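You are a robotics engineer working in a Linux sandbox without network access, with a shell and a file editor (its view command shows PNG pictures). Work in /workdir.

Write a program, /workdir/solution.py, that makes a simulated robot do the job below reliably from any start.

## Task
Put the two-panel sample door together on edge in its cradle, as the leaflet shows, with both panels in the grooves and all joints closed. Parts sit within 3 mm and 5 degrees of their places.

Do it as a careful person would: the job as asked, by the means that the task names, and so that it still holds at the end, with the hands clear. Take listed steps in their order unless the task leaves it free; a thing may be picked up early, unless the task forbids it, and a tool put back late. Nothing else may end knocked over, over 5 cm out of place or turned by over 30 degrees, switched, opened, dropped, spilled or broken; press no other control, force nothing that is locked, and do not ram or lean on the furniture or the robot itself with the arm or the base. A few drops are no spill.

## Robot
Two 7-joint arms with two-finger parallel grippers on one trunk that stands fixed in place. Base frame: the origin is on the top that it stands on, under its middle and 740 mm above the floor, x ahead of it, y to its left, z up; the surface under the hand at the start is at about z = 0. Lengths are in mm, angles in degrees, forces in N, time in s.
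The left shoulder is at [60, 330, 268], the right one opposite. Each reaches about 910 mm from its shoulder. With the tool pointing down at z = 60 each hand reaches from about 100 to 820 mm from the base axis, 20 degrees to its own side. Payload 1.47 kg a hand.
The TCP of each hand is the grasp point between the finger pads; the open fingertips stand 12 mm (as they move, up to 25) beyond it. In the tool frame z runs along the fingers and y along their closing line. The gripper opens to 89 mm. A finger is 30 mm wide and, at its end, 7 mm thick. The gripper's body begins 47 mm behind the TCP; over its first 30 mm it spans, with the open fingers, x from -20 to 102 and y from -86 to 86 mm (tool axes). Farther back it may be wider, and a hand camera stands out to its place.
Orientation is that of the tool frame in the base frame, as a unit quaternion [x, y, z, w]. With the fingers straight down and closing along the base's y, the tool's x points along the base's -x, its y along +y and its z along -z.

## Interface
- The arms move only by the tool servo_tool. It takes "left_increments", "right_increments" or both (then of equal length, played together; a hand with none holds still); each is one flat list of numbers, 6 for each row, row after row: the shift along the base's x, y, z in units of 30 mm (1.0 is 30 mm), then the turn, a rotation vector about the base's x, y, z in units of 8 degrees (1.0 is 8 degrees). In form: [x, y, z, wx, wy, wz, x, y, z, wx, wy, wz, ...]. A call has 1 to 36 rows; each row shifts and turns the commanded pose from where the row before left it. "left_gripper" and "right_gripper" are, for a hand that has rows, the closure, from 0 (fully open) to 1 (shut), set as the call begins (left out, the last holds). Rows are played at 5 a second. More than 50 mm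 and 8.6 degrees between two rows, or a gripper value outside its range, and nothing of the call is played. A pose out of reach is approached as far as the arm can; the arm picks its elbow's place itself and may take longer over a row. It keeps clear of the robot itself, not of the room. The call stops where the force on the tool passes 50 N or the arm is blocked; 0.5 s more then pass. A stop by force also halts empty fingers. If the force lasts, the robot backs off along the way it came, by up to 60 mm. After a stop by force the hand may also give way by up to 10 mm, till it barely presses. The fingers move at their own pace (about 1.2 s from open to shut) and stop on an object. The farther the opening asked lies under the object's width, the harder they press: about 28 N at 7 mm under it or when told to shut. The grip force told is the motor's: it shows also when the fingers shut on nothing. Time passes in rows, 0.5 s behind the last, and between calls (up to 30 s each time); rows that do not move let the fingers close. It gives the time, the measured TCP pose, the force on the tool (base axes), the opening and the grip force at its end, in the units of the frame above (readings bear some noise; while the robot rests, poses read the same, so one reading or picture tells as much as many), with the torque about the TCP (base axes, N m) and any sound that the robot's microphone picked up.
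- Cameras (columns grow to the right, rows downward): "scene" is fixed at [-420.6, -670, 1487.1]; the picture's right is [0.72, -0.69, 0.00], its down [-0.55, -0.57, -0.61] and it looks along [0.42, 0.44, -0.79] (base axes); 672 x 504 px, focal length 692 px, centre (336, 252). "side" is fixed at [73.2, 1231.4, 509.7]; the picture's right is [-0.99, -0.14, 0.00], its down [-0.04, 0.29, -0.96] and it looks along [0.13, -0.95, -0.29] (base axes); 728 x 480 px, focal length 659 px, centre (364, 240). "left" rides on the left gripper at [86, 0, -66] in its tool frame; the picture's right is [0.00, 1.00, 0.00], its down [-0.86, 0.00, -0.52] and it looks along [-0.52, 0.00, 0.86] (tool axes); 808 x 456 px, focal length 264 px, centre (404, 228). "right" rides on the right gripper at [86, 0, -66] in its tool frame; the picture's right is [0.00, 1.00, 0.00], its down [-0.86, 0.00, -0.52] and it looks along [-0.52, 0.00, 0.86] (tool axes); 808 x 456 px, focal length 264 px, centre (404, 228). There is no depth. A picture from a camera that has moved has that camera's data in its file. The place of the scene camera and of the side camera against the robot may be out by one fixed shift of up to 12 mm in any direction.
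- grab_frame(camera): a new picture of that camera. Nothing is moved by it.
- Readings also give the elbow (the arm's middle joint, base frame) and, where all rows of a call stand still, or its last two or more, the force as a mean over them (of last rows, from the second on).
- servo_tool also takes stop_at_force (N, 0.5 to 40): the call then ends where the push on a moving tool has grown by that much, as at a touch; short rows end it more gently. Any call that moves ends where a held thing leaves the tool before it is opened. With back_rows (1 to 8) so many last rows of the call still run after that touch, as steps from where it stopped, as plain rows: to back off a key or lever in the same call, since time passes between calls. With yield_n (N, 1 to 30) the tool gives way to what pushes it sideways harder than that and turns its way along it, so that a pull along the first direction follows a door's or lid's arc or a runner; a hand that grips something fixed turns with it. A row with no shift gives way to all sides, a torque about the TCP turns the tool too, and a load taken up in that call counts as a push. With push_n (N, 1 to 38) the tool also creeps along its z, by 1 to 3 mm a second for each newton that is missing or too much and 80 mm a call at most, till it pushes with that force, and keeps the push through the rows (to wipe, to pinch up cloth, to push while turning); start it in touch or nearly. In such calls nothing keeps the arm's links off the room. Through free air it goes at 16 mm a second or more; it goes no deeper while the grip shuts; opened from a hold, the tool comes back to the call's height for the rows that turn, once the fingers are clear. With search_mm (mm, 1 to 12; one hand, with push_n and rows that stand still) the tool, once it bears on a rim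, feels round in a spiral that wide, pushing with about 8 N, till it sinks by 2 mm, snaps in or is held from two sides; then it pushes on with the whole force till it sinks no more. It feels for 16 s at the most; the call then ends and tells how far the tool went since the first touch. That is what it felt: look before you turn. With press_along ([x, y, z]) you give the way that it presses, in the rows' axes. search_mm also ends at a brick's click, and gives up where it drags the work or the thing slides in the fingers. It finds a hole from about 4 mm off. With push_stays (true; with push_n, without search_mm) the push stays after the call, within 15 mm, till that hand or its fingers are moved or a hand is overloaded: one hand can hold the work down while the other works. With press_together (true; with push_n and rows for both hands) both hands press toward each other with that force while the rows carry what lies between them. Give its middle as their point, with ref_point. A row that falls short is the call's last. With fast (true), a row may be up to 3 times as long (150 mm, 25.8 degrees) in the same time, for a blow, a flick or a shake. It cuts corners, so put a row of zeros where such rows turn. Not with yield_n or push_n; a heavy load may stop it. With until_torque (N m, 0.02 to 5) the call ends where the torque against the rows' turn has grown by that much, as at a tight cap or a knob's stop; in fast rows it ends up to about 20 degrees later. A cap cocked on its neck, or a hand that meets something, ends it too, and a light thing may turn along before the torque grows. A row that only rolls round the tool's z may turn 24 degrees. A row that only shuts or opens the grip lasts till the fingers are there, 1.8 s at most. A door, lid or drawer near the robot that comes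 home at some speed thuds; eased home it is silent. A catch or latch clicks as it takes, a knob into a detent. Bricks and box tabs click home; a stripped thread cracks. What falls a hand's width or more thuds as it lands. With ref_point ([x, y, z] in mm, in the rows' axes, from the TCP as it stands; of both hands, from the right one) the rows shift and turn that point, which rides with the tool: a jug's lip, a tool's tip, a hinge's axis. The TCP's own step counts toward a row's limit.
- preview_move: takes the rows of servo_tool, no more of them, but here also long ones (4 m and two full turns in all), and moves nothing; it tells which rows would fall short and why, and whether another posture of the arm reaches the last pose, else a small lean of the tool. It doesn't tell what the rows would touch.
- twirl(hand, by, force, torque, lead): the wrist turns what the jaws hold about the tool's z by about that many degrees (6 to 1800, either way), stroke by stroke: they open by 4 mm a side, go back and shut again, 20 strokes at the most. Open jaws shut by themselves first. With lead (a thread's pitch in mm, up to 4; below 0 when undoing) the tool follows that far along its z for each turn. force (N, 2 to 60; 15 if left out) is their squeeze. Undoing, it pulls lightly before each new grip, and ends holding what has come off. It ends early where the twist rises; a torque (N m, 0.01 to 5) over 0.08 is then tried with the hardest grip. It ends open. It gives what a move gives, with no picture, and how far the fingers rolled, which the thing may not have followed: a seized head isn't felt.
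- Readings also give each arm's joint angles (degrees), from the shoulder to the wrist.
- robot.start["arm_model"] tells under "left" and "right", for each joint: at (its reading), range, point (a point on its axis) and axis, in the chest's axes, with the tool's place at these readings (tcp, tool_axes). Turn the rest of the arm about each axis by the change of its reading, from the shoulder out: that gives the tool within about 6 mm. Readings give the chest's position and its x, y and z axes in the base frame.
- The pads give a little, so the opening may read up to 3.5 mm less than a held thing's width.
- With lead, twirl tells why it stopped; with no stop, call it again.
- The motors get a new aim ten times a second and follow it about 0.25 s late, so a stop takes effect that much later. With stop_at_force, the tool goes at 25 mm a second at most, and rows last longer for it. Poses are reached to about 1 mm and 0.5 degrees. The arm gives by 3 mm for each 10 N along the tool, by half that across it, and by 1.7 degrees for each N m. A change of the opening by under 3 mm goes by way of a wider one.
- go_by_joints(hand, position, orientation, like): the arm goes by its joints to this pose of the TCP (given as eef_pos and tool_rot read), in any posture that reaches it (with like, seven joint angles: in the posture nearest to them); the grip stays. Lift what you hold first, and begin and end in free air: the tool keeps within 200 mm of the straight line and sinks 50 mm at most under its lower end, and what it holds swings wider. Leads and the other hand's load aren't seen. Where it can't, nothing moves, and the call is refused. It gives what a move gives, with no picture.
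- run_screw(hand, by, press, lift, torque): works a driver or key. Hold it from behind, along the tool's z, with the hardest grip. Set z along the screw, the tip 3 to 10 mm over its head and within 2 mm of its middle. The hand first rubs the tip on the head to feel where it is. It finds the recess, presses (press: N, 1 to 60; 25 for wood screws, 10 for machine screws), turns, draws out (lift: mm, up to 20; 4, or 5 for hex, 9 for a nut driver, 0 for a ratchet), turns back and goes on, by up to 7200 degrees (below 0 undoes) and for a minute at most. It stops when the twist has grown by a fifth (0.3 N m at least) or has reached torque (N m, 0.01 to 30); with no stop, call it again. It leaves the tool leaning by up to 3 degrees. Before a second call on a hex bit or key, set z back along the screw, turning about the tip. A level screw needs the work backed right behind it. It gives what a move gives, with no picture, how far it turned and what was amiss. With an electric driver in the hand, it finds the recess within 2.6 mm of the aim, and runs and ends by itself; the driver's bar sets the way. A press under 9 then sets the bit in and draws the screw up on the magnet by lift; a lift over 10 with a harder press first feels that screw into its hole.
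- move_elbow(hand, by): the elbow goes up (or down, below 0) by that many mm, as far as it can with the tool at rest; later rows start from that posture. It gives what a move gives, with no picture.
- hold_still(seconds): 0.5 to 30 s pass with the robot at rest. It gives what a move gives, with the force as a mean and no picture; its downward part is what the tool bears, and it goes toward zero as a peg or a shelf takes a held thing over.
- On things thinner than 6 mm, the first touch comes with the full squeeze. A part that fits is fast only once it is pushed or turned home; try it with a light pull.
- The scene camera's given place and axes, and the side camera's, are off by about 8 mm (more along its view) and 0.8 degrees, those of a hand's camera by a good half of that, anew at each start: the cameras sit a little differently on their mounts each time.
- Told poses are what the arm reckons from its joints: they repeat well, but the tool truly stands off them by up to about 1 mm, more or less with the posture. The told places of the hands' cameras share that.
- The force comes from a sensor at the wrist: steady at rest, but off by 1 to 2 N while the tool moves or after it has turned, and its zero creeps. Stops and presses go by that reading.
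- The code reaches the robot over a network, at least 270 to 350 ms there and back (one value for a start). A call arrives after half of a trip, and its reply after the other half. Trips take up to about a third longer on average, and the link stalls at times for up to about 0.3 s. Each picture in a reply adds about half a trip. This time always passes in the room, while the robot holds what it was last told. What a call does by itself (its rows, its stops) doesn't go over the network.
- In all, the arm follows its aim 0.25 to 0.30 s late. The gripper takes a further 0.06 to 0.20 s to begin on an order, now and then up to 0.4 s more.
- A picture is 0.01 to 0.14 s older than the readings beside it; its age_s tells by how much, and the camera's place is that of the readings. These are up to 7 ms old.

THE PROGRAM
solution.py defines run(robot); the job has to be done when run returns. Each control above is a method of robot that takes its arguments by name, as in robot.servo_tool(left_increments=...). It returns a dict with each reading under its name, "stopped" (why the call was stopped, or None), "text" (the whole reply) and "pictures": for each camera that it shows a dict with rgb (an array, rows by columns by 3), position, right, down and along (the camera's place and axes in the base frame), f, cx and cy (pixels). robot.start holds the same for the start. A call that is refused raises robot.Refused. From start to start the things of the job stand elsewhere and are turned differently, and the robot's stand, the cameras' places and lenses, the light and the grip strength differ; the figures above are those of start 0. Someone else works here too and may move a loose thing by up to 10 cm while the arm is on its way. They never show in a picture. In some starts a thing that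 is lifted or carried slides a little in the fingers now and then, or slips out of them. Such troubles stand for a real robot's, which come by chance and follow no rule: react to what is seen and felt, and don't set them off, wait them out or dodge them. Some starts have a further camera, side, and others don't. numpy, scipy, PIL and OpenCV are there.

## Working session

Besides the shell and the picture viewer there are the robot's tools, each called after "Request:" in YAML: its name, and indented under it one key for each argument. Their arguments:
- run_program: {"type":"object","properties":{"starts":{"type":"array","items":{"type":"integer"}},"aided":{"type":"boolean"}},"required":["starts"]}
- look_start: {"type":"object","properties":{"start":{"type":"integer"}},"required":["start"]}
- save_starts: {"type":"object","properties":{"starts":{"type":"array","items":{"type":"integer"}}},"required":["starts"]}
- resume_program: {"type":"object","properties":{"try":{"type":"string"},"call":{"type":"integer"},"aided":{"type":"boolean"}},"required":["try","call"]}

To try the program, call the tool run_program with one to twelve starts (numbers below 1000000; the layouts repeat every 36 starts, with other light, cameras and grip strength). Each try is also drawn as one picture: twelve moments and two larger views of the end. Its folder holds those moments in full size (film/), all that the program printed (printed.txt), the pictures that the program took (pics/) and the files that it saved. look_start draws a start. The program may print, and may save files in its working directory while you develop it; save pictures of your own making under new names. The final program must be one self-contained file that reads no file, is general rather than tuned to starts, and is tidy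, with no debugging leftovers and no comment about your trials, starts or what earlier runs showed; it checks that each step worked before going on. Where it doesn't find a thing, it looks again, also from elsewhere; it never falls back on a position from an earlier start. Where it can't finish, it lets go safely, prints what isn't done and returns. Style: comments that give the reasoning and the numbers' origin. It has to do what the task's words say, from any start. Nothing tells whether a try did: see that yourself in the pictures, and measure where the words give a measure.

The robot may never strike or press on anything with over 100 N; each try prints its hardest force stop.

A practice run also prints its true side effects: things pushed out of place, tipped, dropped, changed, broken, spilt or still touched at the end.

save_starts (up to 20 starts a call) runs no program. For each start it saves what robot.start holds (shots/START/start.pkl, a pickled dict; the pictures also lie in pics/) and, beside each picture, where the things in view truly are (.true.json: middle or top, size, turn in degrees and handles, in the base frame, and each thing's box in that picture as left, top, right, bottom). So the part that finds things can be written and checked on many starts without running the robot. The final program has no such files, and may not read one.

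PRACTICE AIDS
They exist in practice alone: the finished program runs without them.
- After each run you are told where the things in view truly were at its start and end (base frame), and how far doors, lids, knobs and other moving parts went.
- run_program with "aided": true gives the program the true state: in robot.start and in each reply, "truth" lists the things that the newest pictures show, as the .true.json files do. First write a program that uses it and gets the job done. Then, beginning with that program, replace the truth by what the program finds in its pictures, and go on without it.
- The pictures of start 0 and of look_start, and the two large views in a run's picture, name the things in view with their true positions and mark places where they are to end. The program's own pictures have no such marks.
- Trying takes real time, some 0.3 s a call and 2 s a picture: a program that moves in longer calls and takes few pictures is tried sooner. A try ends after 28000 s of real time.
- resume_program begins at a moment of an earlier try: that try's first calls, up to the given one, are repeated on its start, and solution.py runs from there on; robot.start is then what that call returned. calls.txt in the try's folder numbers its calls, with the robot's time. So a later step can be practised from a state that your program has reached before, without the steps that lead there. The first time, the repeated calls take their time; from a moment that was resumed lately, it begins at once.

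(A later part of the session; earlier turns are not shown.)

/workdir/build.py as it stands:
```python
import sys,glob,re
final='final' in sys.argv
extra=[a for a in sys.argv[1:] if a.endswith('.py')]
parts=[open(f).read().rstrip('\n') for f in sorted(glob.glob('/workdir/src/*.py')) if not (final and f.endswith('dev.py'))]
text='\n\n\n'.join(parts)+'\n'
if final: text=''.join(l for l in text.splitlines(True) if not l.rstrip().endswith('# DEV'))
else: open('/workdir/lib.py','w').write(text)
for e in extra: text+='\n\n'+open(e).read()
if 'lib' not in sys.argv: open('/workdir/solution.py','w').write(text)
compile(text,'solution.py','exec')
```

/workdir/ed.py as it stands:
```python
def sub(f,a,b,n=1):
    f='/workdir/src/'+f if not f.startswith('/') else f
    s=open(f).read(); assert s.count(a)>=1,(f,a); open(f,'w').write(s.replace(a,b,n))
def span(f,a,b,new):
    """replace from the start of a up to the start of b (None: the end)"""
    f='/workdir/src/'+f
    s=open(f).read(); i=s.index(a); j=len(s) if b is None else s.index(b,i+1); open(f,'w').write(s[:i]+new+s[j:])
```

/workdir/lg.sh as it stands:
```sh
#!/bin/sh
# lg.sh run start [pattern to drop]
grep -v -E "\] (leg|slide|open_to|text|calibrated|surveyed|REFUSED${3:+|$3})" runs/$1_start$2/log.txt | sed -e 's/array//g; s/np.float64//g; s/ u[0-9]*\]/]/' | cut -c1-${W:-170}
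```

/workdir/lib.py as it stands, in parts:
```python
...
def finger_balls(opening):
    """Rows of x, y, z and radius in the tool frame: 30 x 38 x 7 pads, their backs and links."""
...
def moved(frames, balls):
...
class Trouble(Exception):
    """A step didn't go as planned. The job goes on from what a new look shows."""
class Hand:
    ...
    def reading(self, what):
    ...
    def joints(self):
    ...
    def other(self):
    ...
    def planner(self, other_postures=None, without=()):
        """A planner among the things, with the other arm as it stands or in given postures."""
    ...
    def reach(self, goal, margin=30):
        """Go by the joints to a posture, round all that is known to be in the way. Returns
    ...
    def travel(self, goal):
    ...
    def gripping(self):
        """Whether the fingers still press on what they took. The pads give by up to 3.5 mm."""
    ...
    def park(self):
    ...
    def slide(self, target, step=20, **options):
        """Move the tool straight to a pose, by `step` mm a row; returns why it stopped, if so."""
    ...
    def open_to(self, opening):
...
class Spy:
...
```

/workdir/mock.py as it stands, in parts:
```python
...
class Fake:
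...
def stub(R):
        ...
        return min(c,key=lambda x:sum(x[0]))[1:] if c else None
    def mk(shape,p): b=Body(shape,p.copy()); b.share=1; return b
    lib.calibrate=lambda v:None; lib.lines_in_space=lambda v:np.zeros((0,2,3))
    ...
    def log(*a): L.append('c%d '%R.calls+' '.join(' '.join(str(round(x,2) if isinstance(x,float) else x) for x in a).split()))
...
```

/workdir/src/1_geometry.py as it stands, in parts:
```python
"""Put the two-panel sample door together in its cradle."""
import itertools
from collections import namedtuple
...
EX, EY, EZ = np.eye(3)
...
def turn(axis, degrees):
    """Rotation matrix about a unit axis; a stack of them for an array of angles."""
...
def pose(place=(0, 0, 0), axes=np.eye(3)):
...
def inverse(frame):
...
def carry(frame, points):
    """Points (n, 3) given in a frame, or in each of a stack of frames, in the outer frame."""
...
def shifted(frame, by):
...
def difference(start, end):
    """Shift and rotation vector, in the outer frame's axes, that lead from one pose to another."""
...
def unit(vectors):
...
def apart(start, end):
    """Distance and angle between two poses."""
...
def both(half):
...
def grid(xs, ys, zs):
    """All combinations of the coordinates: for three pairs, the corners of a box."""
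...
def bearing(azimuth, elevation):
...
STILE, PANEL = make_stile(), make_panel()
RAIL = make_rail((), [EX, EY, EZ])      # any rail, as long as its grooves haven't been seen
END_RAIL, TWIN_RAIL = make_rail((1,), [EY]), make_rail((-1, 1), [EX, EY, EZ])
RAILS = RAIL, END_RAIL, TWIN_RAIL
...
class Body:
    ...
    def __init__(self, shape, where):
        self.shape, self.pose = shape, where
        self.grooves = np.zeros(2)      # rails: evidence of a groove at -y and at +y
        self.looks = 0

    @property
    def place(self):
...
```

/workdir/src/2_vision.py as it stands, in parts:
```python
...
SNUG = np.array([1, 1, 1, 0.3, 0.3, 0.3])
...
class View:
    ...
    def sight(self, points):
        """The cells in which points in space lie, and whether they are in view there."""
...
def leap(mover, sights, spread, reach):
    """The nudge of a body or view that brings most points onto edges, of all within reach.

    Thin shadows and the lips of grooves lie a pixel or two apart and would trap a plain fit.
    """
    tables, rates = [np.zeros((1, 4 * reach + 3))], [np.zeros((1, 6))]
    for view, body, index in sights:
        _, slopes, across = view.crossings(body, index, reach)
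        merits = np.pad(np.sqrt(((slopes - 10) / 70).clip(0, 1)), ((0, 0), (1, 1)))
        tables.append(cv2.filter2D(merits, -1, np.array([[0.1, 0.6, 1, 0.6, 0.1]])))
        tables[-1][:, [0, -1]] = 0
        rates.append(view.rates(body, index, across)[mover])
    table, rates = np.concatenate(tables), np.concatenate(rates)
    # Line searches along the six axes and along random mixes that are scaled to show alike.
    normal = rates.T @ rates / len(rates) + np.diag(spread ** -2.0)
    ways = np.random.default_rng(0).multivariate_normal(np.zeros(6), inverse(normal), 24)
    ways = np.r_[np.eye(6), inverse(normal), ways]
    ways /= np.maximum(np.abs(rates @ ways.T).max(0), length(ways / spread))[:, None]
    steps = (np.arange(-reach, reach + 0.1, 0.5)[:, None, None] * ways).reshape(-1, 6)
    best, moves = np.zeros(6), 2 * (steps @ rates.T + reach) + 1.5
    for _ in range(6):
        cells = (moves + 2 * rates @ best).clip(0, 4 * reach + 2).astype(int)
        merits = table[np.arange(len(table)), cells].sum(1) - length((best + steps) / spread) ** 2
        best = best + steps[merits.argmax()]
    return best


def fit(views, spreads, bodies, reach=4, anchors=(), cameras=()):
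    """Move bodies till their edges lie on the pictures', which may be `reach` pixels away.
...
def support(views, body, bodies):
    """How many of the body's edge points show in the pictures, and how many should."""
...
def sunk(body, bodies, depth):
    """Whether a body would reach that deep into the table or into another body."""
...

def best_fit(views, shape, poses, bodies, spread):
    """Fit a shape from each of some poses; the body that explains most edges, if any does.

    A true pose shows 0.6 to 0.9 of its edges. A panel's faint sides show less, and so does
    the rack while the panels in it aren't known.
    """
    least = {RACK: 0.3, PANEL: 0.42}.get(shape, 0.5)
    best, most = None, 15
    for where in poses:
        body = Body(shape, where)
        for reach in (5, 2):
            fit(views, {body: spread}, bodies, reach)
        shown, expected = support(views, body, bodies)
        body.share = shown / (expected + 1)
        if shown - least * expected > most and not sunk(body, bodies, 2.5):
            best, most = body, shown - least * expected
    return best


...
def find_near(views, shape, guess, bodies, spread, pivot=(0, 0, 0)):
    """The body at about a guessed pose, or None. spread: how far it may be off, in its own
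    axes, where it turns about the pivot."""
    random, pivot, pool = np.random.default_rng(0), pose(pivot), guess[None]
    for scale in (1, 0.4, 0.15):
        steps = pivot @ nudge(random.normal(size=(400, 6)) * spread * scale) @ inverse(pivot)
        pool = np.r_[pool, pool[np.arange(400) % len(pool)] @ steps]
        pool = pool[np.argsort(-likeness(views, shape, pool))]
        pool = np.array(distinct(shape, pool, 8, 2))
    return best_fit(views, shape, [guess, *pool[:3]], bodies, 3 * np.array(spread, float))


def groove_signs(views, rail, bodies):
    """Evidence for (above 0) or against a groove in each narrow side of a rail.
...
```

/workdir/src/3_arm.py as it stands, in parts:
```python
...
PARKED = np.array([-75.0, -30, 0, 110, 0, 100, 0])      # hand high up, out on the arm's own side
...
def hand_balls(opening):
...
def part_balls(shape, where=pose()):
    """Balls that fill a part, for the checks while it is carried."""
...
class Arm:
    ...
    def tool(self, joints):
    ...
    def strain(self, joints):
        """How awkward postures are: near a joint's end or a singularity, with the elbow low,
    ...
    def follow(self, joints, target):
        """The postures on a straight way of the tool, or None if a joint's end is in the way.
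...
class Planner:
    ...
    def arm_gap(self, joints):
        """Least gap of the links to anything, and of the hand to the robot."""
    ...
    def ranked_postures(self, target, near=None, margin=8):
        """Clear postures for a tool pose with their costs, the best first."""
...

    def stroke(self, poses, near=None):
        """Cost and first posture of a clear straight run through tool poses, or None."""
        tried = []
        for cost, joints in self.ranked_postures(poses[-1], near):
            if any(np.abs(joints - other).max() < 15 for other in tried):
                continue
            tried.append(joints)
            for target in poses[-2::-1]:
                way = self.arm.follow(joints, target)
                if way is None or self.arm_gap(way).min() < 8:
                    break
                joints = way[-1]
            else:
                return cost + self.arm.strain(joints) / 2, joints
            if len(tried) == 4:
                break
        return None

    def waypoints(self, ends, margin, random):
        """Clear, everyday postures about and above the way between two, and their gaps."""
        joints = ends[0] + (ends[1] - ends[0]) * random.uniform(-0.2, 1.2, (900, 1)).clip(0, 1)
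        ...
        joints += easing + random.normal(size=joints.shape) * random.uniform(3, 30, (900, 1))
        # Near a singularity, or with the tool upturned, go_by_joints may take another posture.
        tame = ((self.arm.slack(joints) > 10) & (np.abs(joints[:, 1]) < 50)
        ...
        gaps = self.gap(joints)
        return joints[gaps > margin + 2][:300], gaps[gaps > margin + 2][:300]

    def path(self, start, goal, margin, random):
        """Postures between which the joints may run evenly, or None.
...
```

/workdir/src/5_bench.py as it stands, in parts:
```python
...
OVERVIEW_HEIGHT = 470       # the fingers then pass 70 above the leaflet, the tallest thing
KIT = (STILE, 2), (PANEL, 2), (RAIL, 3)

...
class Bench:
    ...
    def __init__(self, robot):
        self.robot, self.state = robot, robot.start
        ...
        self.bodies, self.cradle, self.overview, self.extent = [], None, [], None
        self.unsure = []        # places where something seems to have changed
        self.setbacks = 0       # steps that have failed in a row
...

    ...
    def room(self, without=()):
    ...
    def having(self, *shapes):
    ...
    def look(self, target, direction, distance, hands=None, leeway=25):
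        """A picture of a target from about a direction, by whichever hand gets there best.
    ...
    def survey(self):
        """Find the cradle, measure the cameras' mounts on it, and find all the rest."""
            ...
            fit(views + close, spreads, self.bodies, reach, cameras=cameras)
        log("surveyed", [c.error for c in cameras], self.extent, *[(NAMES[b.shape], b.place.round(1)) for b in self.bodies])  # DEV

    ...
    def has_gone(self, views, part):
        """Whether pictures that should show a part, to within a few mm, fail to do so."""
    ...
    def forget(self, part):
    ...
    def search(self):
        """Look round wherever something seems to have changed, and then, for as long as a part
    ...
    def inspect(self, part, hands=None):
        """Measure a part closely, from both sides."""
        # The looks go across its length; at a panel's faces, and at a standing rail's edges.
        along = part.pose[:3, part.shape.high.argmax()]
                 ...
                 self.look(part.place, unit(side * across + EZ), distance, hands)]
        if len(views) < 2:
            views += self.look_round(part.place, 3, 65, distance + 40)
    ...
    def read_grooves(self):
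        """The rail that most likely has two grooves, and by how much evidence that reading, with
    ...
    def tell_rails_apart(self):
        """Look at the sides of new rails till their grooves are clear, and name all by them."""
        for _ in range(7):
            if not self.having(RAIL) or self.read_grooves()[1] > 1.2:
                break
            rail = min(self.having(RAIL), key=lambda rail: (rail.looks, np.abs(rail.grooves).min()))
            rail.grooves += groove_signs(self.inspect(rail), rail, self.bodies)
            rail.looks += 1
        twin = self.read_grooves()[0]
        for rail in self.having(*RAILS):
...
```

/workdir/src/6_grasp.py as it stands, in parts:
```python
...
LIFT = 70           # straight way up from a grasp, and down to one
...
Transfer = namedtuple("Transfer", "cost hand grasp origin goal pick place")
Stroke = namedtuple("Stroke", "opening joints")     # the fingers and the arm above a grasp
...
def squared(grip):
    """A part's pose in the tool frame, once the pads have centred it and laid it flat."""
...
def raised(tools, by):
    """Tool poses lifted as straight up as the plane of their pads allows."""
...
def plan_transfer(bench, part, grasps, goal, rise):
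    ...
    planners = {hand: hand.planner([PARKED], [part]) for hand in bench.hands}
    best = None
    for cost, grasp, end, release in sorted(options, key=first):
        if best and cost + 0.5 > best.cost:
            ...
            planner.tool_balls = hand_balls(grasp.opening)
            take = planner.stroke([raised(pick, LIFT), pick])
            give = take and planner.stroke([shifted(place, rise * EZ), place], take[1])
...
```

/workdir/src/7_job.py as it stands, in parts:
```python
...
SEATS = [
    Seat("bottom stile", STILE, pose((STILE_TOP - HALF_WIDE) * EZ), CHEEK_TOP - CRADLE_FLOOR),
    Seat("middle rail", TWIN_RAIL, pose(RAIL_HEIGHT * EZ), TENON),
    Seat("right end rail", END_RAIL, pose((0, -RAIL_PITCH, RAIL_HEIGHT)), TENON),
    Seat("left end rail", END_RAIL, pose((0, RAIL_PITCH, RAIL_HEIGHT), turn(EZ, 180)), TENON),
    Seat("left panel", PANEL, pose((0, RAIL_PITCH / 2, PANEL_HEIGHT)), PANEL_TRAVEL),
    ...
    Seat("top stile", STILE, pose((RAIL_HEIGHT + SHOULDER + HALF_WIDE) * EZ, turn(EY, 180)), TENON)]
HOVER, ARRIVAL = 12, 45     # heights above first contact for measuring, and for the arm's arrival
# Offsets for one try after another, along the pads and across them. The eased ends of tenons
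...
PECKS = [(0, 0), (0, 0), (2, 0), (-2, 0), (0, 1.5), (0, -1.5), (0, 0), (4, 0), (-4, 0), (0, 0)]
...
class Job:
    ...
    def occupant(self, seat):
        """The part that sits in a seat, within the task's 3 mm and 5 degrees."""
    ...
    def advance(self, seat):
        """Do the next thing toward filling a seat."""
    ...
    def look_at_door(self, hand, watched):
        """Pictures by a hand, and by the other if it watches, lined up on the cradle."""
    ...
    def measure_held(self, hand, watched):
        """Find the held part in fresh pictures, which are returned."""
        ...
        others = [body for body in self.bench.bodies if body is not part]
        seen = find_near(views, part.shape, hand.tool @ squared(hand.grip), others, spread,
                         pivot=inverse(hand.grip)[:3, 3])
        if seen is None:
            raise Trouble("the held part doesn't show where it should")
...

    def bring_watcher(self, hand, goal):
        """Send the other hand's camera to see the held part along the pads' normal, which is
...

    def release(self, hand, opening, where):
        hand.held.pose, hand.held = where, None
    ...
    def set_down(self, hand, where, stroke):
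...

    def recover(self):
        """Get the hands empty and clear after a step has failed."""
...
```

View /workdir/v/a.png

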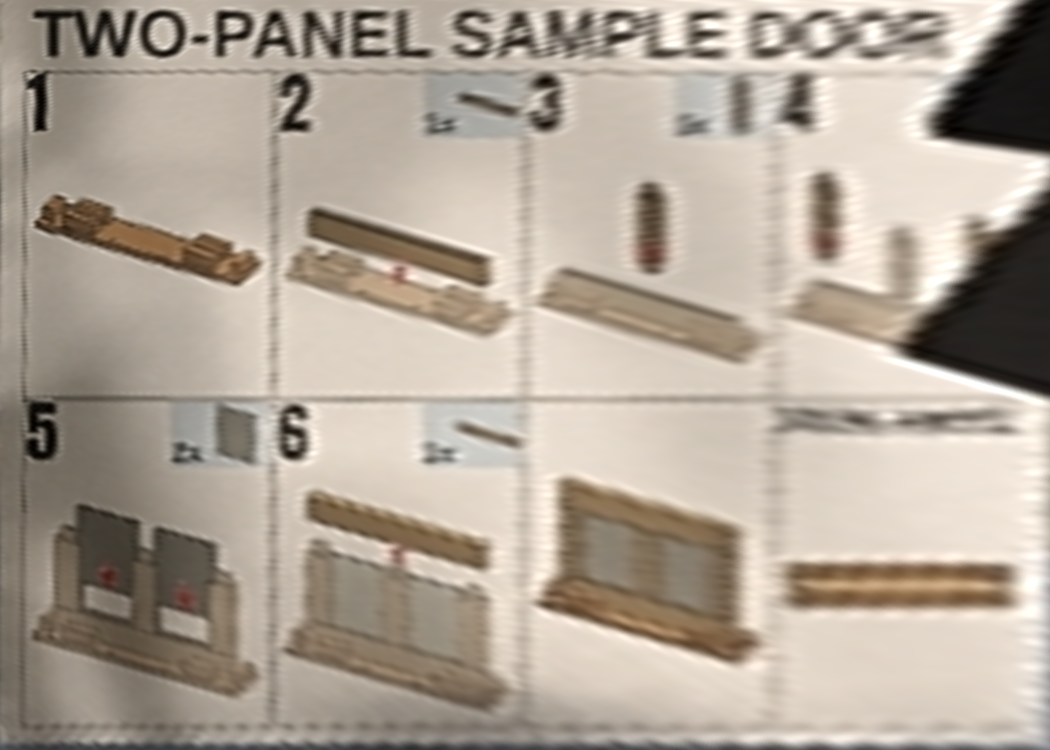

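```bash
cd /workdir && python3 - <<'E'
from ed import *
# --- vision: only a free search needs the test for overlap
sub('2_vision.py','def best_fit(views, shape, poses, bodies, spread):','def best_fit(views, shape, poses, bodies, spread, overlap=2.5):')
sub('2_vision.py','not sunk(body, bodies, 2.5):','not sunk(body, bodies, overlap):')
sub('2_vision.py','bodies, 3 * np.array(spread, float))','bodies, 3 * np.array(spread, float), 7)')
# --- arm
span('3_arm.py','            for target in poses[-2::-1]:','            if len(tried) == 4','''            way = self.arm.follow(joints, above)
            gap = 0 if way is None else self.arm_gap(way).min()
            if gap > 8:
                return cost + self.arm.strain(way[-1]) / 2 + max(0, 35 - gap) / 15, way[-1]
''')
sub('3_arm.py','''    def stroke(self, poses, near=None):
        """Cost and first posture of a clear straight run through tool poses, or None."""''','''    def stroke(self, above, target, near=None):
        """Cost and first posture of a clear straight run between two tool poses, or None."""''')
sub('3_arm.py','self.ranked_postures(poses[-1], near)','self.ranked_postures(target, near)')
sub('3_arm.py','''        # Near a singularity, or with''','''        for end, some in zip(ends, (joints[:400:4], joints[1:400:4])):
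            # Ways out of a tight place: the tool shifted without a turn, and the elbow swung.
            jacobian = self.arm.jacobian(end)
            some[:] = (end + random.normal(70 * EZ, 50, (100, 3)) @ np.linalg.pinv(jacobian).T[:3]
                       + random.normal(0, 25, (100, 1)) * np.linalg.svd(jacobian)[2][-1])
        # Near a singularity, or with''')
sub('3_arm.py','[:300], gaps[gaps > margin + 2][:300]','[:400], gaps[gaps > margin + 2][:400]')
# --- bench
span('5_bench.py','        # The looks go across its length','        if len(views) < 2:','''        # The looks go across its length; aslant at a panel's faces or a standing rail's edges.
        along = part.pose[:3, part.shape.high.argmax()]
        across, up = unit(np.cross(along, EZ)), EZ
        if abs(along[2]) > 0.7:
            across = unit(part.pose[:3, 1 if part.shape in RAILS else 0] * (1, 1, 0))
            up = EZ + 0.6 * np.cross(EZ, across * np.sign(across[0]))
        distance = 230 if part.shape is STILE else 190
        views = [view for side in both(1) for view in
                 self.look(part.place, unit(side * across + up), distance, hands)]
''')
# --- grasp
span('6_grasp.py','            take = planner.stroke(','    return best\n\n\ndef lies_over','''            take = planner.stroke(raised(pick, LIFT), pick)
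            give = take and planner.stroke(shifted(place, rise * EZ), place, take[1])
            if not give or (best and best.cost < cost + take[0] + give[0] + 0.1) or blocked[hand] > 2:
                continue
            reached = planner.path(PARKED, take[1], 18, bench.random)
            planner.tool_balls = np.r_[hand_balls(grasp.width),
                                       part_balls(part.shape, inverse(grasp.pose))]
            if reached and planner.path(take[1], give[1], 18, bench.random):
                best = Transfer(cost + take[0] + give[0], hand, grasp, part.pose, end,
                                Stroke(grasp.opening, take[1]), Stroke(release, give[1]))
            else:
                log("    plan without path", hand.name, bool(reached))  # DEV
                blocked[hand] += 1
''')
sub('6_grasp.py','    best = None\n    for cost, grasp','    best, blocked = None, dict.fromkeys(bench.hands, 0)\n    for cost, grasp')
# --- job
span('7_job.py','        seen = find_near(views, part.shape, hand.tool @ squared','        if seen is None:','''        guess, pivot = hand.tool @ squared(hand.grip), inverse(hand.grip)[:3, 3]
        seen = (find_near(views, part.shape, guess, others, spread, pivot)
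                or find_near(views, part.shape, guess, others, spread * (1 + 2 * (spread > 1)), pivot))
''')
span('7_job.py','    def bring_watcher','    def release','''    def bring_watcher(self, hand, goal, directions):
        """Send the other hand's camera to see the held part, and its way to a goal, from about
        one of some directions. Returns whether it found a place."""
        way = hand.arm.follow(hand.joints, goal @ inverse(hand.grip))
        postures = [hand.joints] + ([] if way is None else list(way[::-3]))
        shape = hand.held.shape
        corners = grid(*zip(shape.low, shape.high))
        points = np.r_[carry(hand.tool @ hand.grip, corners), carry(goal, corners) - 40 * EZ]
        ways = [bearing(azimuth, up) for azimuth in range(0, 360, 15) for up in (15, 30, 45)]
        eyes = [(3 - 3 * np.dot(directions, way).max() + distance / 150, points.mean(0) + distance * way)
                for way in ways for distance in (250, 320, 400, 500)
                if np.dot(directions, way).max() > 0.15]
        vantages = hand.other.vantages(points, eyes, hand.other.planner(postures))
        log("  watcher", [round(float(v[0]), 1) for v in vantages])  # DEV
        return any(hand.other.reach(joints, margin) for margin in (30, 18) for _, joints in vantages[:4])

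    def check_grooves(self, hand):
        """While the grooves are in doubt, look at those sides of a held rail that were hidden."""
        bench, rail = self.bench, hand.held
        for side in np.tile(np.abs(rail.grooves).argsort(), 2):
            if bench.read_grooves()[1] < SURE and abs(rail.grooves[side]) < SURE:
                where = hand.tool @ hand.grip
                normal = where[:3, 1] * both(1)[side]
                if self.bring_watcher(hand, where, [turn(EZ, bench.random.normal(0, 15)) @ normal]):
                    rail.grooves += groove_signs(self.measure_held(hand, True), rail, bench.bodies)
                    log("  grooves in hand", side, rail.grooves)  # DEV
        is_twin = bench.read_grooves()[0] is rail
        if is_twin != (rail.shape is TWIN_RAIL) or not (is_twin or rail.grooves.argmax() == 1):
            raise Trouble("a rail's grooves aren't where they seemed to be")

    def lower(self, hand, aim, travel, watched):
        """Lower a held part onto an aim; returns whether it has arrived, by feel and by sight."""
        part, home = hand.held, aim @ inverse(hand.grip)
        if part.shape is PANEL:
            # A corner that lands on a tenon turns the panel in the fingers with no force to
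            # feel, and it would go on to lever that rail out: look once it has just entered.
            entered = (travel - 7) * EZ
            hand.slide(shifted(home, entered), 2.5, stop_at_force=4)
            self.measure_held(hand, watched)
            if (np.divide(apart(part.pose, shifted(aim, entered)), (3.5, 1.5)) > 1).any():
                return False
        stopped = hand.slide(shifted(home, -5 * EZ), 2.5, stop_at_force=10)
        log("  inserted", difference(home, hand.tool))  # DEV
        if not stopped or hand.tool[2, 3] - home[2, 3] > 2:
            return False
        part.pose = aim
        return not self.bench.has_gone(self.look_at_door(hand, watched), part)

    def insert(self, part, plan, seat):
        """Bring a held part over its seat, line it up by sight and lower it home by feel."""
        bench, hand = self.bench, plan.hand
        hand.travel(plan.place.joints)
        if part.shape in RAILS:
            self.check_grooves(hand)
        # A slide in the fingers shows best along the pads' normal.
        watched = self.bring_watcher(hand, plan.goal, both(hand.tool[:3, 1]))
        above = (seat.travel + HOVER) * EZ
        closing = unit(hand.tool[:3, 1] * (1, 1, 0))
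        for sideways, inward in PECKS:
            before = hand.grip
            self.measure_held(hand, watched)
            aim = shifted(plan.goal, sideways * np.cross(closing, EZ) + inward * closing)
            hover = shifted(aim, above) @ inverse(hand.grip)
            hand.slide(hover, 4)
            if (np.divide(apart(before, hand.grip), (5, 2)) > 1).any():
                continue        # so large a correction wants another look
            if self.lower(hand, aim, seat.travel, watched):
                break
            hand.slide(hover, 8)
        else:
            raise Trouble(f"the {seat.name} doesn't go in")
        self.release(hand, plan.place.opening, plan.goal)
        views = self.look_at_door(hand, watched)
        fit(views, {part: SNUG}, bench.bodies)
        log("  seated", difference(plan.goal, part.pose), np.round(support(views, part, bench.bodies)))  # DEV

''')
sub('5_bench.py','self.read_grooves()[1] > 1.2','self.read_grooves()[1] > SURE')
sub('5_bench.py','KIT = (STILE','SURE = 1.2                  # evidence that settles the grooves; one clear look gives about 0.9\nKIT = (STILE')
sub('5_bench.py','''        for _ in range(7):
            if not self.having(RAIL) or self.read_grooves()[1] > SURE:
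                break
            rail = min(self.having(RAIL), key=lambda rail: (rail.looks, np.abs(rail.grooves).min()))
            rail.grooves += groove_signs(self.inspect(rail), rail, self.bodies)
            rail.looks += 1
''','''        for rail in self.having(RAIL):
            rail.grooves = groove_signs(self.inspect(rail), rail, self.bodies)
            rail.shape = END_RAIL
''')
sub('5_bench.py','Look at the sides of new rails till their grooves are clear, and name all by them.','Look at the sides of new rails, and name all by the grooves seen so far.')
sub('1_geometry.py','        self.looks = 0\n','')
E
python3 build.py lib; sed -i 's/b.share=1; return b/b.share=1; return b/' mock.py; time python3 mock.py 17 2
```

```text
17: 7/7 t652 pics98 picks7 cpu98 nopath3 nowatch0   
2: 7/7 t777 pics107 picks8 cpu103 nopath2 nowatch0   
real	1m43.905s
user	3m4.766s
sys	0m14.171s
```

```bash
cd /workdir && for s in 36 40 42 43 50 57 59; do grep "] seated" runs/015_start$s/log.txt | tail -1 | cut -d' ' -f6-; done; python3 - <<'E'
from ed import *
span('7_job.py','    def recover(self):',None,'''    def let_go(self, hand):
        """Put a held part back where it came from or, failing that, right here by feel."""
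        try:
            hand.slide(raised(hand.aim, 30), 5, stop_at_force=15)
            hand.other.park()
            self.set_down(hand, self.plan.origin, self.plan.pick)
        except Trouble as trouble:
            log("TROUBLE while putting back", trouble)  # DEV
            if hand.held and hand.gripping():
                part, hand.held = hand.held, None
                hand.slide(shifted(hand.aim, -hand.aim[2, 3] * EZ), 4, stop_at_force=4)
                hand.held = part

    def recover(self):
        """Get the hands empty and clear after a step has failed."""
        bench = self.bench
        for hand in bench.hands:
            if hand.held and hand.gripping():
                self.let_go(hand)
            if hand.held or hand.reading("grip_force") > 5:
                hand.open_to(hand.opening + 12)
            if hand.held:
                hand.held.pose = hand.tool @ hand.grip
                bench.forget(hand.held)
                hand.held = None
            if bench.room().gap(moved(hand.tool, finger_balls(hand.opening))) < 25:
                bench.unsure.append(hand.tool[:3, 3])
                hand.slide(raised(hand.aim, LIFT), 5, stop_at_force=10)

    def empty_seats(self):
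        return [seat for seat in SEATS if not (self.bench.cradle and self.occupant(seat))]

    def run(self):
        bench = self.bench
        for _ in range(40):
            try:
                if not bench.surveyed:
                    bench.survey()
                bench.search()
                if not self.empty_seats():
                    break
                self.advance(self.empty_seats()[0])
                bench.setbacks = 0
            except (Trouble, bench.robot.Refused) as trouble:
                log("TROUBLE", trouble)  # DEV
                bench.setbacks += 1
                self.recover()
                if bench.setbacks == PATIENCE:
                    print(f"Giving up: {trouble}.")
                    break
        for hand in bench.hands:
            with contextlib.suppress(Trouble):
                hand.park()


def run(robot):
    robot = Spy(robot)  # DEV
    job = Job(robot)
    job.run()
    wanting = [seat.name for seat in job.empty_seats()]
    print("Not in place: " + ", ".join(wanting) + "." if wanting else "The door is together.")
''')
sub('7_job.py','HOVER, ARRIVAL =','PATIENCE = 6                # setbacks in a row after which the job is given up\nHOVER, ARRIVAL =')
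sub('1_geometry.py','import itertools','import contextlib\nimport itertools')
sub('5_bench.py','''        self.unsure = []        # places''','''        self.surveyed = False
        self.unsure = []        # places''')
sub('5_bench.py','''        log("surveyed",''','''        self.surveyed = True
        log("surveyed",''')
E
python3 build.py; rm -rf keep/src_016; cp -r src keep/src_016; time python3 mock.py drop=1,3 5 9; df -h /workdir | tail -1
```

```text
[-0.15 -0.64 -0.23 0.12 -0.42 -0.06] [397. 416.]
[ 0.11 -0.31 -0.54 0.01 0.33 0.03] [397. 423.]
[ 0.8 -0.23 -0.11 0.04 0.17 -0.07] [429. 451.]
[ 0.48 -0.5 -0.27 0.01 0.17 -0.03] [386. 427.]
[ 0.02 0.31 -0.06 0.03 0.33 0.11] [409. 449.]
[ 0.1 -0.47 -0.21 -0.06 0.22 -0.07] [372. 414.]
[-0.12 0.01 0.03 0.04 0.12 0.12] [398. 414.]
5: 7/7 t980 pics134 picks11 cpu150 nopath5 nowatch0  ['a part has slipped out of the fingers', 'a part has slipped out of the fingers'] 
9: 7/7 t1183 pics154 picks13 cpu324 nopath30 nowatch0  ['a part has slipped out of the fingers', 'a part has slipped out of the fingers'] 
/dev/vda        252G  3.6G   78G   5% /
real	5m24.963s
user	7m18.146s
sys	0m26.951s
```

```bash
cd /workdir && python3 - <<'E'
from ed import *
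sub('7_job.py','if bench.room().gap(moved(hand.tool, finger_balls(hand.opening))) < 25:','if bench.room().gap(moved(hand.tool, finger_balls(hand.opening)), table=110) < 25:')
E
python3 build.py; rm -rf keep/src_016; cp -r src keep/src_016
```

```text
(no output)
```

Request:
run_program:
  starts: [74,89,91,39,61,63,64,65,66,67,70,44]

```text
start 74: the program ran to its end; ended at 1048 s after 521 calls; force stops 0; side effects: none; picture: runs/016_start74/film.png
truly, at the start (base frame, mm): grooved door stile middle [170.0, 239.0, 23.0], turned 99.0 degrees; grooved door stile middle [210.0, -167.0, 23.0], turned -101.0 degrees; door end rail middle [485.0, 39.0, 21.0], turned 115.0 degrees; twin-grooved door rail middle [521.0, 119.0, 10.0], turned -45.0 degrees; door end rail middle [240.0, 178.0, 23.0], turned -16.0 degrees; small primed panel middle [320.0, -300.0, 78.0], turned -90.0 degrees; small primed panel middle [390.0, -300.0, 78.0], turned -90.0 degrees; leaflet middle [574.0, -203.0, 133.0], turned -94.0 degrees
truly, at the end (base frame, mm): grooved door stile middle [325.0, 21.0, 35.0], turned -90.0 degrees; grooved door stile middle [325.0, 20.0, 210.0], turned -90.0 degrees; door end rail middle [325.0, 168.0, 122.0], turned -90.0 degrees; twin-grooved door rail middle [325.0, 21.0, 122.0], turned 90.0 degrees; door end rail middle [325.0, -127.0, 122.0], turned 90.0 degrees; small primed panel middle [324.0, -55.0, 121.0], turned -90.0 degrees; small primed panel middle [325.0, 95.0, 121.0], turned -90.0 degrees; thick washer middle [240.0, -745.0, 24.0], turned -90.0 degrees
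The door is together.

start 89: the program ran to its end; ended at 952 s after 459 calls; force stops 0; side effects: none; picture: runs/016_start89/film.png
truly, at the start (base frame, mm): grooved door stile middle [121.0, 36.0, 23.0], turned -94.0 degrees; grooved door stile middle [197.0, -205.0, 23.0], turned -88.0 degrees; door end rail middle [361.0, -18.0, 10.0], turned -2.0 degrees; twin-grooved door rail middle [532.0, 218.0, 23.0], turned -114.0 degrees; door end rail middle [509.0, 283.0, 10.0], turned 91.0 degrees; small primed panel middle [270.0, -350.0, 78.0], turned -90.0 degrees; small primed panel middle [340.0, -350.0, 78.0], turned -90.0 degrees; leaflet middle [503.0, -353.0, 133.0], turned -102.0 degrees
truly, at the end (base frame, mm): grooved door stile middle [275.0, -29.0, 35.0], turned -90.0 degrees; grooved door stile middle [275.0, -29.0, 210.0], turned -90.0 degrees; door end rail middle [275.0, -177.0, 122.0], turned 90.0 degrees; twin-grooved door rail middle [275.0, -29.0, 122.0], turned 90.0 degrees; door end rail middle [275.0, 118.0, 122.0], turned -90.0 degrees; small primed panel middle [275.0, -103.0, 121.0], turned -90.0 degrees; small primed panel middle [275.0, 45.0, 121.0], turned -90.0 degrees
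The door is together.

start 91: the program ran to its end; ended at 919 s after 453 calls; force stops 0; side effects: none; picture: runs/016_start91/film.png
truly, at the start (base frame, mm): grooved door stile middle [203.0, 325.0, 23.0], turned -109.0 degrees; grooved door stile middle [219.0, -80.0, 23.0], turned -90.0 degrees; door end rail middle [429.0, 224.0, 10.0], turned -12.0 degrees; twin-grooved door rail middle [537.0, 238.0, 10.0], turned -113.0 degrees; door end rail middle [417.0, 43.0, 10.0], turned -30.0 degrees; small primed panel middle [320.0, -250.0, 78.0], turned -90.0 degrees; small primed panel middle [390.0, -250.0, 78.0], turned -90.0 degrees; leaflet middle [606.0, -200.0, 133.0], turned -91.0 degrees
truly, at the end (base frame, mm): grooved door stile middle [325.0, 70.0, 35.0], turned 90.0 degrees; grooved door stile middle [325.0, 70.0, 210.0], turned -90.0 degrees; door end rail middle [325.0, 217.0, 122.0], turned -90.0 degrees; twin-grooved door rail middle [325.0, 70.0, 122.0], turned 90.0 degrees; door end rail middle [325.0, -78.0, 122.0], turned 90.0 degrees; small primed panel middle [325.0, -4.0, 121.0], turned -90.0 degrees; small primed panel middle [325.0, 144.0, 121.0], turned -90.0 degrees; thick washer middle [240.0, -695.0, 24.0], turned -90.0 degrees; thick washer middle [240.0, -745.0, 24.0], turned -90.0 degrees
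The door is together.

start 39: the program ran to its end; ended at 956 s after 437 calls; force stops 0; side effects: none; picture: runs/016_start39/film.png
truly, at the start (base frame, mm): grooved door stile middle [474.0, 148.0, 23.0], turned -118.0 degrees; grooved door stile middle [195.0, -136.0, 23.0], turned -98.0 degrees; door end rail middle [161.0, 120.0, 10.0], turned -81.0 degrees; twin-grooved door rail middle [399.0, 505.0, 10.0], turned -40.0 degrees; door end rail middle [210.0, 305.0, 10.0], turned 168.0 degrees; small primed panel middle [321.0, -300.0, 78.0], turned -90.0 degrees; small primed panel middle [390.0, -300.0, 78.0], turned -90.0 degrees; leaflet middle [556.0, -237.0, 133.0], turned -93.0 degrees
truly, at the end (base frame, mm): grooved door stile middle [325.0, 20.0, 35.0], turned 90.0 degrees; grooved door stile middle [325.0, 19.0, 210.0], turned -90.0 degrees; door end rail middle [325.0, -128.0, 122.0], turned 90.0 degrees; twin-grooved door rail middle [325.0, 20.0, 122.0], turned 90.0 degrees; door end rail middle [325.0, 167.0, 122.0], turned -90.0 degrees; small primed panel middle [325.0, 93.0, 121.0], turned 90.0 degrees; small primed panel middle [325.0, -54.0, 121.0], turned -90.0 degrees; thick washer middle [240.0, -745.0, 24.0], turned -90.0 degrees
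The door is together.

start 61: the program ran to its end; ended at 998 s after 479 calls; force stops 0; side effects: none; picture: runs/016_start61/film.png
truly, at the start (base frame, mm): grooved door stile middle [143.0, 623.0, 23.0], turned -123.0 degrees; grooved door stile middle [198.0, 245.0, 23.0], turned -97.0 degrees; door end rail middle [453.0, 693.0, 22.0], turned 140.0 degrees; twin-grooved door rail middle [541.0, 637.0, 10.0], turned 26.0 degrees; door end rail middle [595.0, 770.0, 10.0], turned 52.0 degrees; small primed panel middle [320.0, 150.0, 78.0], turned -90.0 degrees; small primed panel middle [389.0, 150.0, 78.0], turned -90.0 degrees; leaflet middle [535.0, 271.0, 133.0], turned -86.0 degrees; drilled jig plate middle [324.0, -275.0, 16.0], turned -90.0 degrees
truly, at the end (base frame, mm): grooved door stile middle [325.0, 471.0, 35.0], turned -90.0 degrees; grooved door stile middle [325.0, 471.0, 210.0], turned 90.0 degrees; door end rail middle [325.0, 323.0, 122.0], turned 90.0 degrees; twin-grooved door rail middle [325.0, 471.0, 122.0], turned 90.0 degrees; door end rail middle [325.0, 618.0, 122.0], turned -90.0 degrees; small primed panel middle [325.0, 545.0, 121.0], turned 90.0 degrees; small primed panel middle [325.0, 398.0, 121.0], turned -90.0 degrees
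The door is together.

start 63: the program ran to its end; ended at 825 s after 393 calls; force stops 0; side effects: none; picture: runs/016_start63/film.png
truly, at the start (base frame, mm): grooved door stile middle [182.0, 203.0, 23.0], turned 178.0 degrees; grooved door stile middle [152.0, -100.0, 23.0], turned -84.0 degrees; door end rail middle [465.0, 153.0, 10.0], turned -87.0 degrees; twin-grooved door rail middle [427.0, 26.0, 12.0], turned 132.0 degrees; door end rail middle [144.0, 127.0, 10.0], turned -84.0 degrees; small primed panel middle [321.0, -350.0, 78.0], turned -90.0 degrees; small primed panel middle [390.0, -350.0, 78.0], turned -90.0 degrees; leaflet middle [571.0, -322.0, 133.0], turned -94.0 degrees
truly, at the end (base frame, mm): grooved door stile middle [325.0, -30.0, 35.0], turned -90.0 degrees; grooved door stile middle [325.0, -29.0, 210.0], turned 90.0 degrees; door end rail middle [325.0, -177.0, 122.0], turned 91.0 degrees; twin-grooved door rail middle [325.0, -29.0, 122.0], turned -90.0 degrees; door end rail middle [325.0, 118.0, 122.0], turned -90.0 degrees; small primed panel middle [325.0, -102.0, 121.0], turned -90.0 degrees; small primed panel middle [325.0, 45.0, 121.0], turned -90.0 degrees
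The door is together.

start 64: the program ran to its end; ended at 1075 s after 495 calls; force stops 0; side effects: none; picture: runs/016_start64/film.png
truly, at the start (base frame, mm): grooved door stile middle [17.0, 606.0, 23.0], turned -83.0 degrees; grooved door stile middle [172.0, 201.0, 23.0], turned -99.0 degrees; door end rail middle [220.0, 748.0, 32.0], turned 105.0 degrees; twin-grooved door rail middle [198.0, 831.0, 10.0], turned -54.0 degrees; door end rail middle [137.0, 694.0, 14.0], turned -167.0 degrees; small primed panel middle [270.0, 100.0, 78.0], turned -90.0 degrees; small primed panel middle [339.0, 100.0, 78.0], turned -90.0 degrees; leaflet middle [531.0, 223.0, 133.0], turned -87.0 degrees
truly, at the end (base frame, mm): grooved door stile middle [275.0, 420.0, 35.0], turned -90.0 degrees; grooved door stile middle [275.0, 420.0, 210.0], turned -90.0 degrees; door end rail middle [275.0, 272.0, 122.0], turned 90.0 degrees; twin-grooved door rail middle [275.0, 419.0, 122.0], turned -90.0 degrees; door end rail middle [275.0, 567.0, 122.0], turned -90.0 degrees; small primed panel middle [276.0, 345.0, 121.0], turned -90.0 degrees; small primed panel middle [275.0, 493.0, 121.0], turned 90.0 degrees
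The door is together.

start 65: the program ran to its end; ended at 1219 s after 566 calls; force stops 0; side effects: none; picture: runs/016_start65/film.png
truly, at the start (base frame, mm): grooved door stile middle [122.0, 2.0, 23.0], turned -85.0 degrees; grooved door stile middle [196.0, -227.0, 23.0], turned -88.0 degrees; door end rail middle [415.0, 329.0, 10.0], turned -98.0 degrees; twin-grooved door rail middle [376.0, 119.0, 32.0], turned -153.0 degrees; door end rail middle [415.0, 88.0, 10.0], turned 162.0 degrees; small primed panel middle [271.0, -400.0, 78.0], turned -90.0 degrees; small primed panel middle [340.0, -400.0, 78.0], turned -90.0 degrees; leaflet middle [499.0, -419.0, 133.0], turned -82.0 degrees
truly, at the end (base frame, mm): grooved door stile middle [275.0, -81.0, 35.0], turned 90.0 degrees; grooved door stile middle [275.0, -81.0, 210.0], turned 90.0 degrees; door end rail middle [275.0, -228.0, 122.0], turned 90.0 degrees; twin-grooved door rail middle [275.0, -81.0, 122.0], turned -90.0 degrees; door end rail middle [275.0, 67.0, 122.0], turned -90.0 degrees; small primed panel middle [275.0, -154.0, 121.0], turned -90.0 degrees; small primed panel middle [275.0, -7.0, 121.0], turned -90.0 degrees
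The door is together.

start 66: the program ran to its end; ended at 1014 s after 486 calls; force stops 0; side effects: none; picture: runs/016_start66/film.png
truly, at the start (base frame, mm): grooved door stile middle [146.0, 136.0, 23.0], turned 88.0 degrees; grooved door stile middle [212.0, -151.0, 23.0], turned -89.0 degrees; door end rail middle [474.0, 194.0, 10.0], turned -73.0 degrees; twin-grooved door rail middle [203.0, 242.0, 36.0], turned -72.0 degrees; door end rail middle [451.0, -8.0, 10.0], turned 174.0 degrees; small primed panel middle [320.0, -350.0, 78.0], turned -90.0 degrees; small primed panel middle [390.0, -350.0, 78.0], turned -90.0 degrees; leaflet middle [567.0, -376.0, 133.0], turned -99.0 degrees
truly, at the end (base frame, mm): grooved door stile middle [325.0, -29.0, 35.0], turned 90.0 degrees; grooved door stile middle [325.0, -30.0, 210.0], turned 90.0 degrees; door end rail middle [325.0, 118.0, 122.0], turned -90.0 degrees; twin-grooved door rail middle [325.0, -29.0, 122.0], turned 89.0 degrees; door end rail middle [325.0, -177.0, 122.0], turned 91.0 degrees; small primed panel middle [325.0, -103.0, 121.0], turned -90.0 degrees; small primed panel middle [326.0, 45.0, 121.0], turned 90.0 degrees
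The door is together.

start 67: the program ran to its end; ended at 1705 s after 807 calls; force stops 0; side effects: none; picture: runs/016_start67/film.png
truly, at the start (base frame, mm): grooved door stile middle [144.0, 85.0, 23.0], turned -178.0 degrees; grooved door stile middle [187.0, -342.0, 23.0], turned -107.0 degrees; door end rail middle [154.0, 200.0, 10.0], turned 97.0 degrees; twin-grooved door rail middle [313.0, 168.0, 36.0], turned 85.0 degrees; door end rail middle [462.0, -58.0, 10.0], turned 122.0 degrees; small primed panel middle [321.0, -450.0, 78.0], turned -90.0 degrees; small primed panel middle [390.0, -450.0, 78.0], turned -90.0 degrees; leaflet middle [552.0, -469.0, 133.0], turned -82.0 degrees
truly, at the end (base frame, mm): grooved door stile middle [325.0, -130.0, 35.0], turned -90.0 degrees; grooved door stile middle [187.0, -342.0, 23.0], turned -107.0 degrees; door end rail middle [325.0, 17.0, 122.0], turned -90.0 degrees; twin-grooved door rail middle [325.0, -131.0, 122.0], turned -90.0 degrees; door end rail middle [325.0, -277.0, 122.0], turned 90.0 degrees; small primed panel middle [466.0, -425.0, 49.0], turned 8.0 degrees; small primed panel middle [325.0, -58.0, 121.0], turned 90.0 degrees
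Giving up: the right panel is nowhere to be seen.
Not in place: right panel, top stile.

start 70: the program ran to its end; ended at 1009 s after 485 calls; force stops 0; side effects: none; picture: runs/016_start70/film.png
truly, at the start (base frame, mm): grooved door stile middle [287.0, 218.0, 23.0], turned 175.0 degrees; grooved door stile middle [216.0, -149.0, 23.0], turned -102.0 degrees; door end rail middle [530.0, 24.0, 10.0], turned 135.0 degrees; twin-grooved door rail middle [583.0, 268.0, 10.0], turned -2.0 degrees; door end rail middle [572.0, -22.0, 22.0], turned -120.0 degrees; small primed panel middle [320.0, -350.0, 78.0], turned -90.0 degrees; small primed panel middle [390.0, -350.0, 78.0], turned -90.0 degrees; leaflet middle [561.0, -314.0, 133.0], turned -94.0 degrees
truly, at the end (base frame, mm): grooved door stile middle [325.0, -31.0, 35.0], turned -90.0 degrees; grooved door stile middle [325.0, -30.0, 210.0], turned -90.0 degrees; door end rail middle [325.0, 117.0, 122.0], turned -90.0 degrees; twin-grooved door rail middle [325.0, -30.0, 122.0], turned -90.0 degrees; door end rail middle [325.0, -178.0, 122.0], turned 90.0 degrees; small primed panel middle [324.0, 43.0, 121.0], turned 90.0 degrees; small primed panel middle [325.0, -103.0, 121.0], turned -90.0 degrees
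The door is together.

start 44: the program ran to its end; ended at 969 s after 433 calls; force stops 0; side effects: none; picture: runs/016_start44/film.png
truly, at the start (base frame, mm): grooved door stile middle [207.0, 244.0, 23.0], turned -90.0 degrees; grooved door stile middle [176.0, -195.0, 23.0], turned -77.0 degrees; door end rail middle [403.0, 413.0, 10.0], turned 48.0 degrees; twin-grooved door rail middle [86.0, 171.0, 10.0], turned -135.0 degrees; door end rail middle [397.0, 146.0, 10.0], turned 12.0 degrees; small primed panel middle [270.0, -300.0, 78.0], turned -90.0 degrees; small primed panel middle [340.0, -300.0, 78.0], turned -90.0 degrees; leaflet middle [503.0, -245.0, 133.0], turned -84.0 degrees
truly, at the end (base frame, mm): grooved door stile middle [275.0, 20.0, 35.0], turned 90.0 degrees; grooved door stile middle [275.0, 20.0, 210.0], turned -90.0 degrees; door end rail middle [275.0, 168.0, 122.0], turned -90.0 degrees; twin-grooved door rail middle [275.0, 20.0, 122.0], turned 90.0 degrees; door end rail middle [275.0, -128.0, 122.0], turned 90.0 degrees; small primed panel middle [275.0, 93.0, 121.0], turned 90.0 degrees; small primed panel middle [275.0, -53.0, 121.0], turned -90.0 degrees; thick washer middle [190.0, -745.0, 24.0], turned -90.0 degrees
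The door is together.
```

```bash
cd /workdir; W=150 ./lg.sh 016 67 "watcher|doubt|grooves|seated|NO PATH" | sed -n '/advance right panel/,$p' | head -14; grep -B4 -m1 "TROUBLE a part has slipped" runs/016_start67/log.txt | cut -c1-230; for s in 74 89 91 39 61 63 64 65 66 70 44; do echo "$s: $(grep -hE 'TROUBLE|FORGET' runs/016_start$s/log.txt | cut -d' ' -f1,5- | cut -c1-60 | tr '\n' ';')"; done; grep -h "] inserted" runs/016_start*/log.txt | sed 's/.*inserted//;s/\[//;s/\]//' | awk '$3>1||$3<-1{printf "%s ",$3}'
```

```text
[c371 p94 t782] == advance right panel panel [ 320.09 -449.97 78.8 ] wanted t 782.00
[c380 p96 t802] recheck panel 2 [ 320.09 -449.97 78.8 ] (([ 0.54, 0.17, -0.51, -0.02, -0.21, -0.09]), (0.86))
[c380 p96 t802] plan without path right True
[c380 p96 t802] pick right cost 1.71 tcp [ 0. 6.37 48.26] z [ 0. -0.26 -0.97] width 6.00 to [ 325. -204. 121.] 30.00 30.00
[c390 p98 t828] TROUBLE a part has slipped out of the fingers
[c391 p98 t830] FORGET panel [ 339.81 -285.7 360.14]
[c406 p103 t856] searched [([ 339.81, -285.7 ])] ('panel', ([324.4, -56.2, 121.5])) ('stile', ([ 325.1, -129.5, 34.3])) ('stile', ([ 186.9, -341.4, 22
[c445 p115 t933] searched [] ('panel', ([324.4, -56.2, 121.5])) ('stile', ([ 325.1, -129.5, 34.3])) ('stile', ([ 186.9, -341.4, 22.6])) ('endrail', ([
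[c485 p127 t1017] searched [] ('panel', ([324.4, -56.2, 121.5])) ('stile', ([ 325.1, -129.5, 34.3])) ('stile', ([ 186.9, -341.4, 22.6])) ('endrail', (
[c485 p127 t1017] TROUBLE the right panel is nowhere to be seen
[c525 p139 t1102] searched [] ('panel', ([324.4, -56.2, 121.5])) ('stile', ([ 325.1, -129.5, 34.3])) ('stile', ([ 186.9, -341.4, 22.6])) ('endrail', (
[c565 p151 t1186] searched [] ('panel', ([324.4, -56.2, 121.5])) ('stile', ([ 325.1, -129.5, 34.3])) ('stile', ([ 186.9, -341.4, 22.6])) ('endrail', (
[c565 p151 t1186] TROUBLE the right panel is nowhere to be seen
[c605 p163 t1274] searched [] ('panel', ([324.4, -56.2, 121.5])) ('stile', ([ 325.1, -129.5, 34.3])) ('stile', ([ 186.9, -341.4, 22.6])) ('endrail', (
[c388 p98 t819 u153] open_to -6.00 -> 6.00 grip 27.3 F [0.2 0.2 0. ]
[c389 p98 t823 u153] slide right [-2.7 0. 69.9 0. 0. 0. ] left [-0.2 -0.3 -0.4 -0. 0. -0.1] F [-0.1 0.1 -0.9] open 6.00
[c390 p98 t828 u153] text {'heard': 'thud'} t: 828.0 left_eef_pos: [137.4, 619.2, 437.3] left_tool_rot: [0.793, 0.609, 0.0, -0.002] left_wrist_force: [0.2, -0.2, -0.6] left_torque: [0.01, 0.05, 0.0] left_opening: 69.2 left_grip_fo
[c390 p98 t828 u153] leg right [ 320. -244. 433.] [ 0. -33. 19. 111. -4. 105. 106.] off 27 open 0.00 stopped (right hand): the held thing left the tool; the commanded pose is now the measured one
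[c390 p98 t828 u153] TROUBLE a part has slipped out of the fingers
74: 
89: 
91: [c204 TROUBLE the fingers met something on their way down;[c220 FORGET endrail [427.87 223.45 9.07];
39: 
61: 
63: 
64: [c183 FORGET endrail [136.68 693.89 14.79];[c183 TROUBLE a part is no longer where it was;
65: [c492 TROUBLE the left arm finds no clear way;
66: [c180 TROUBLE something nearby has moved;[c196 FORGET endrail [474.13 194.61 9.82];
70: 
44: 
-1.05 -2.01 -1.19 20.31 7.31 19.96 
```

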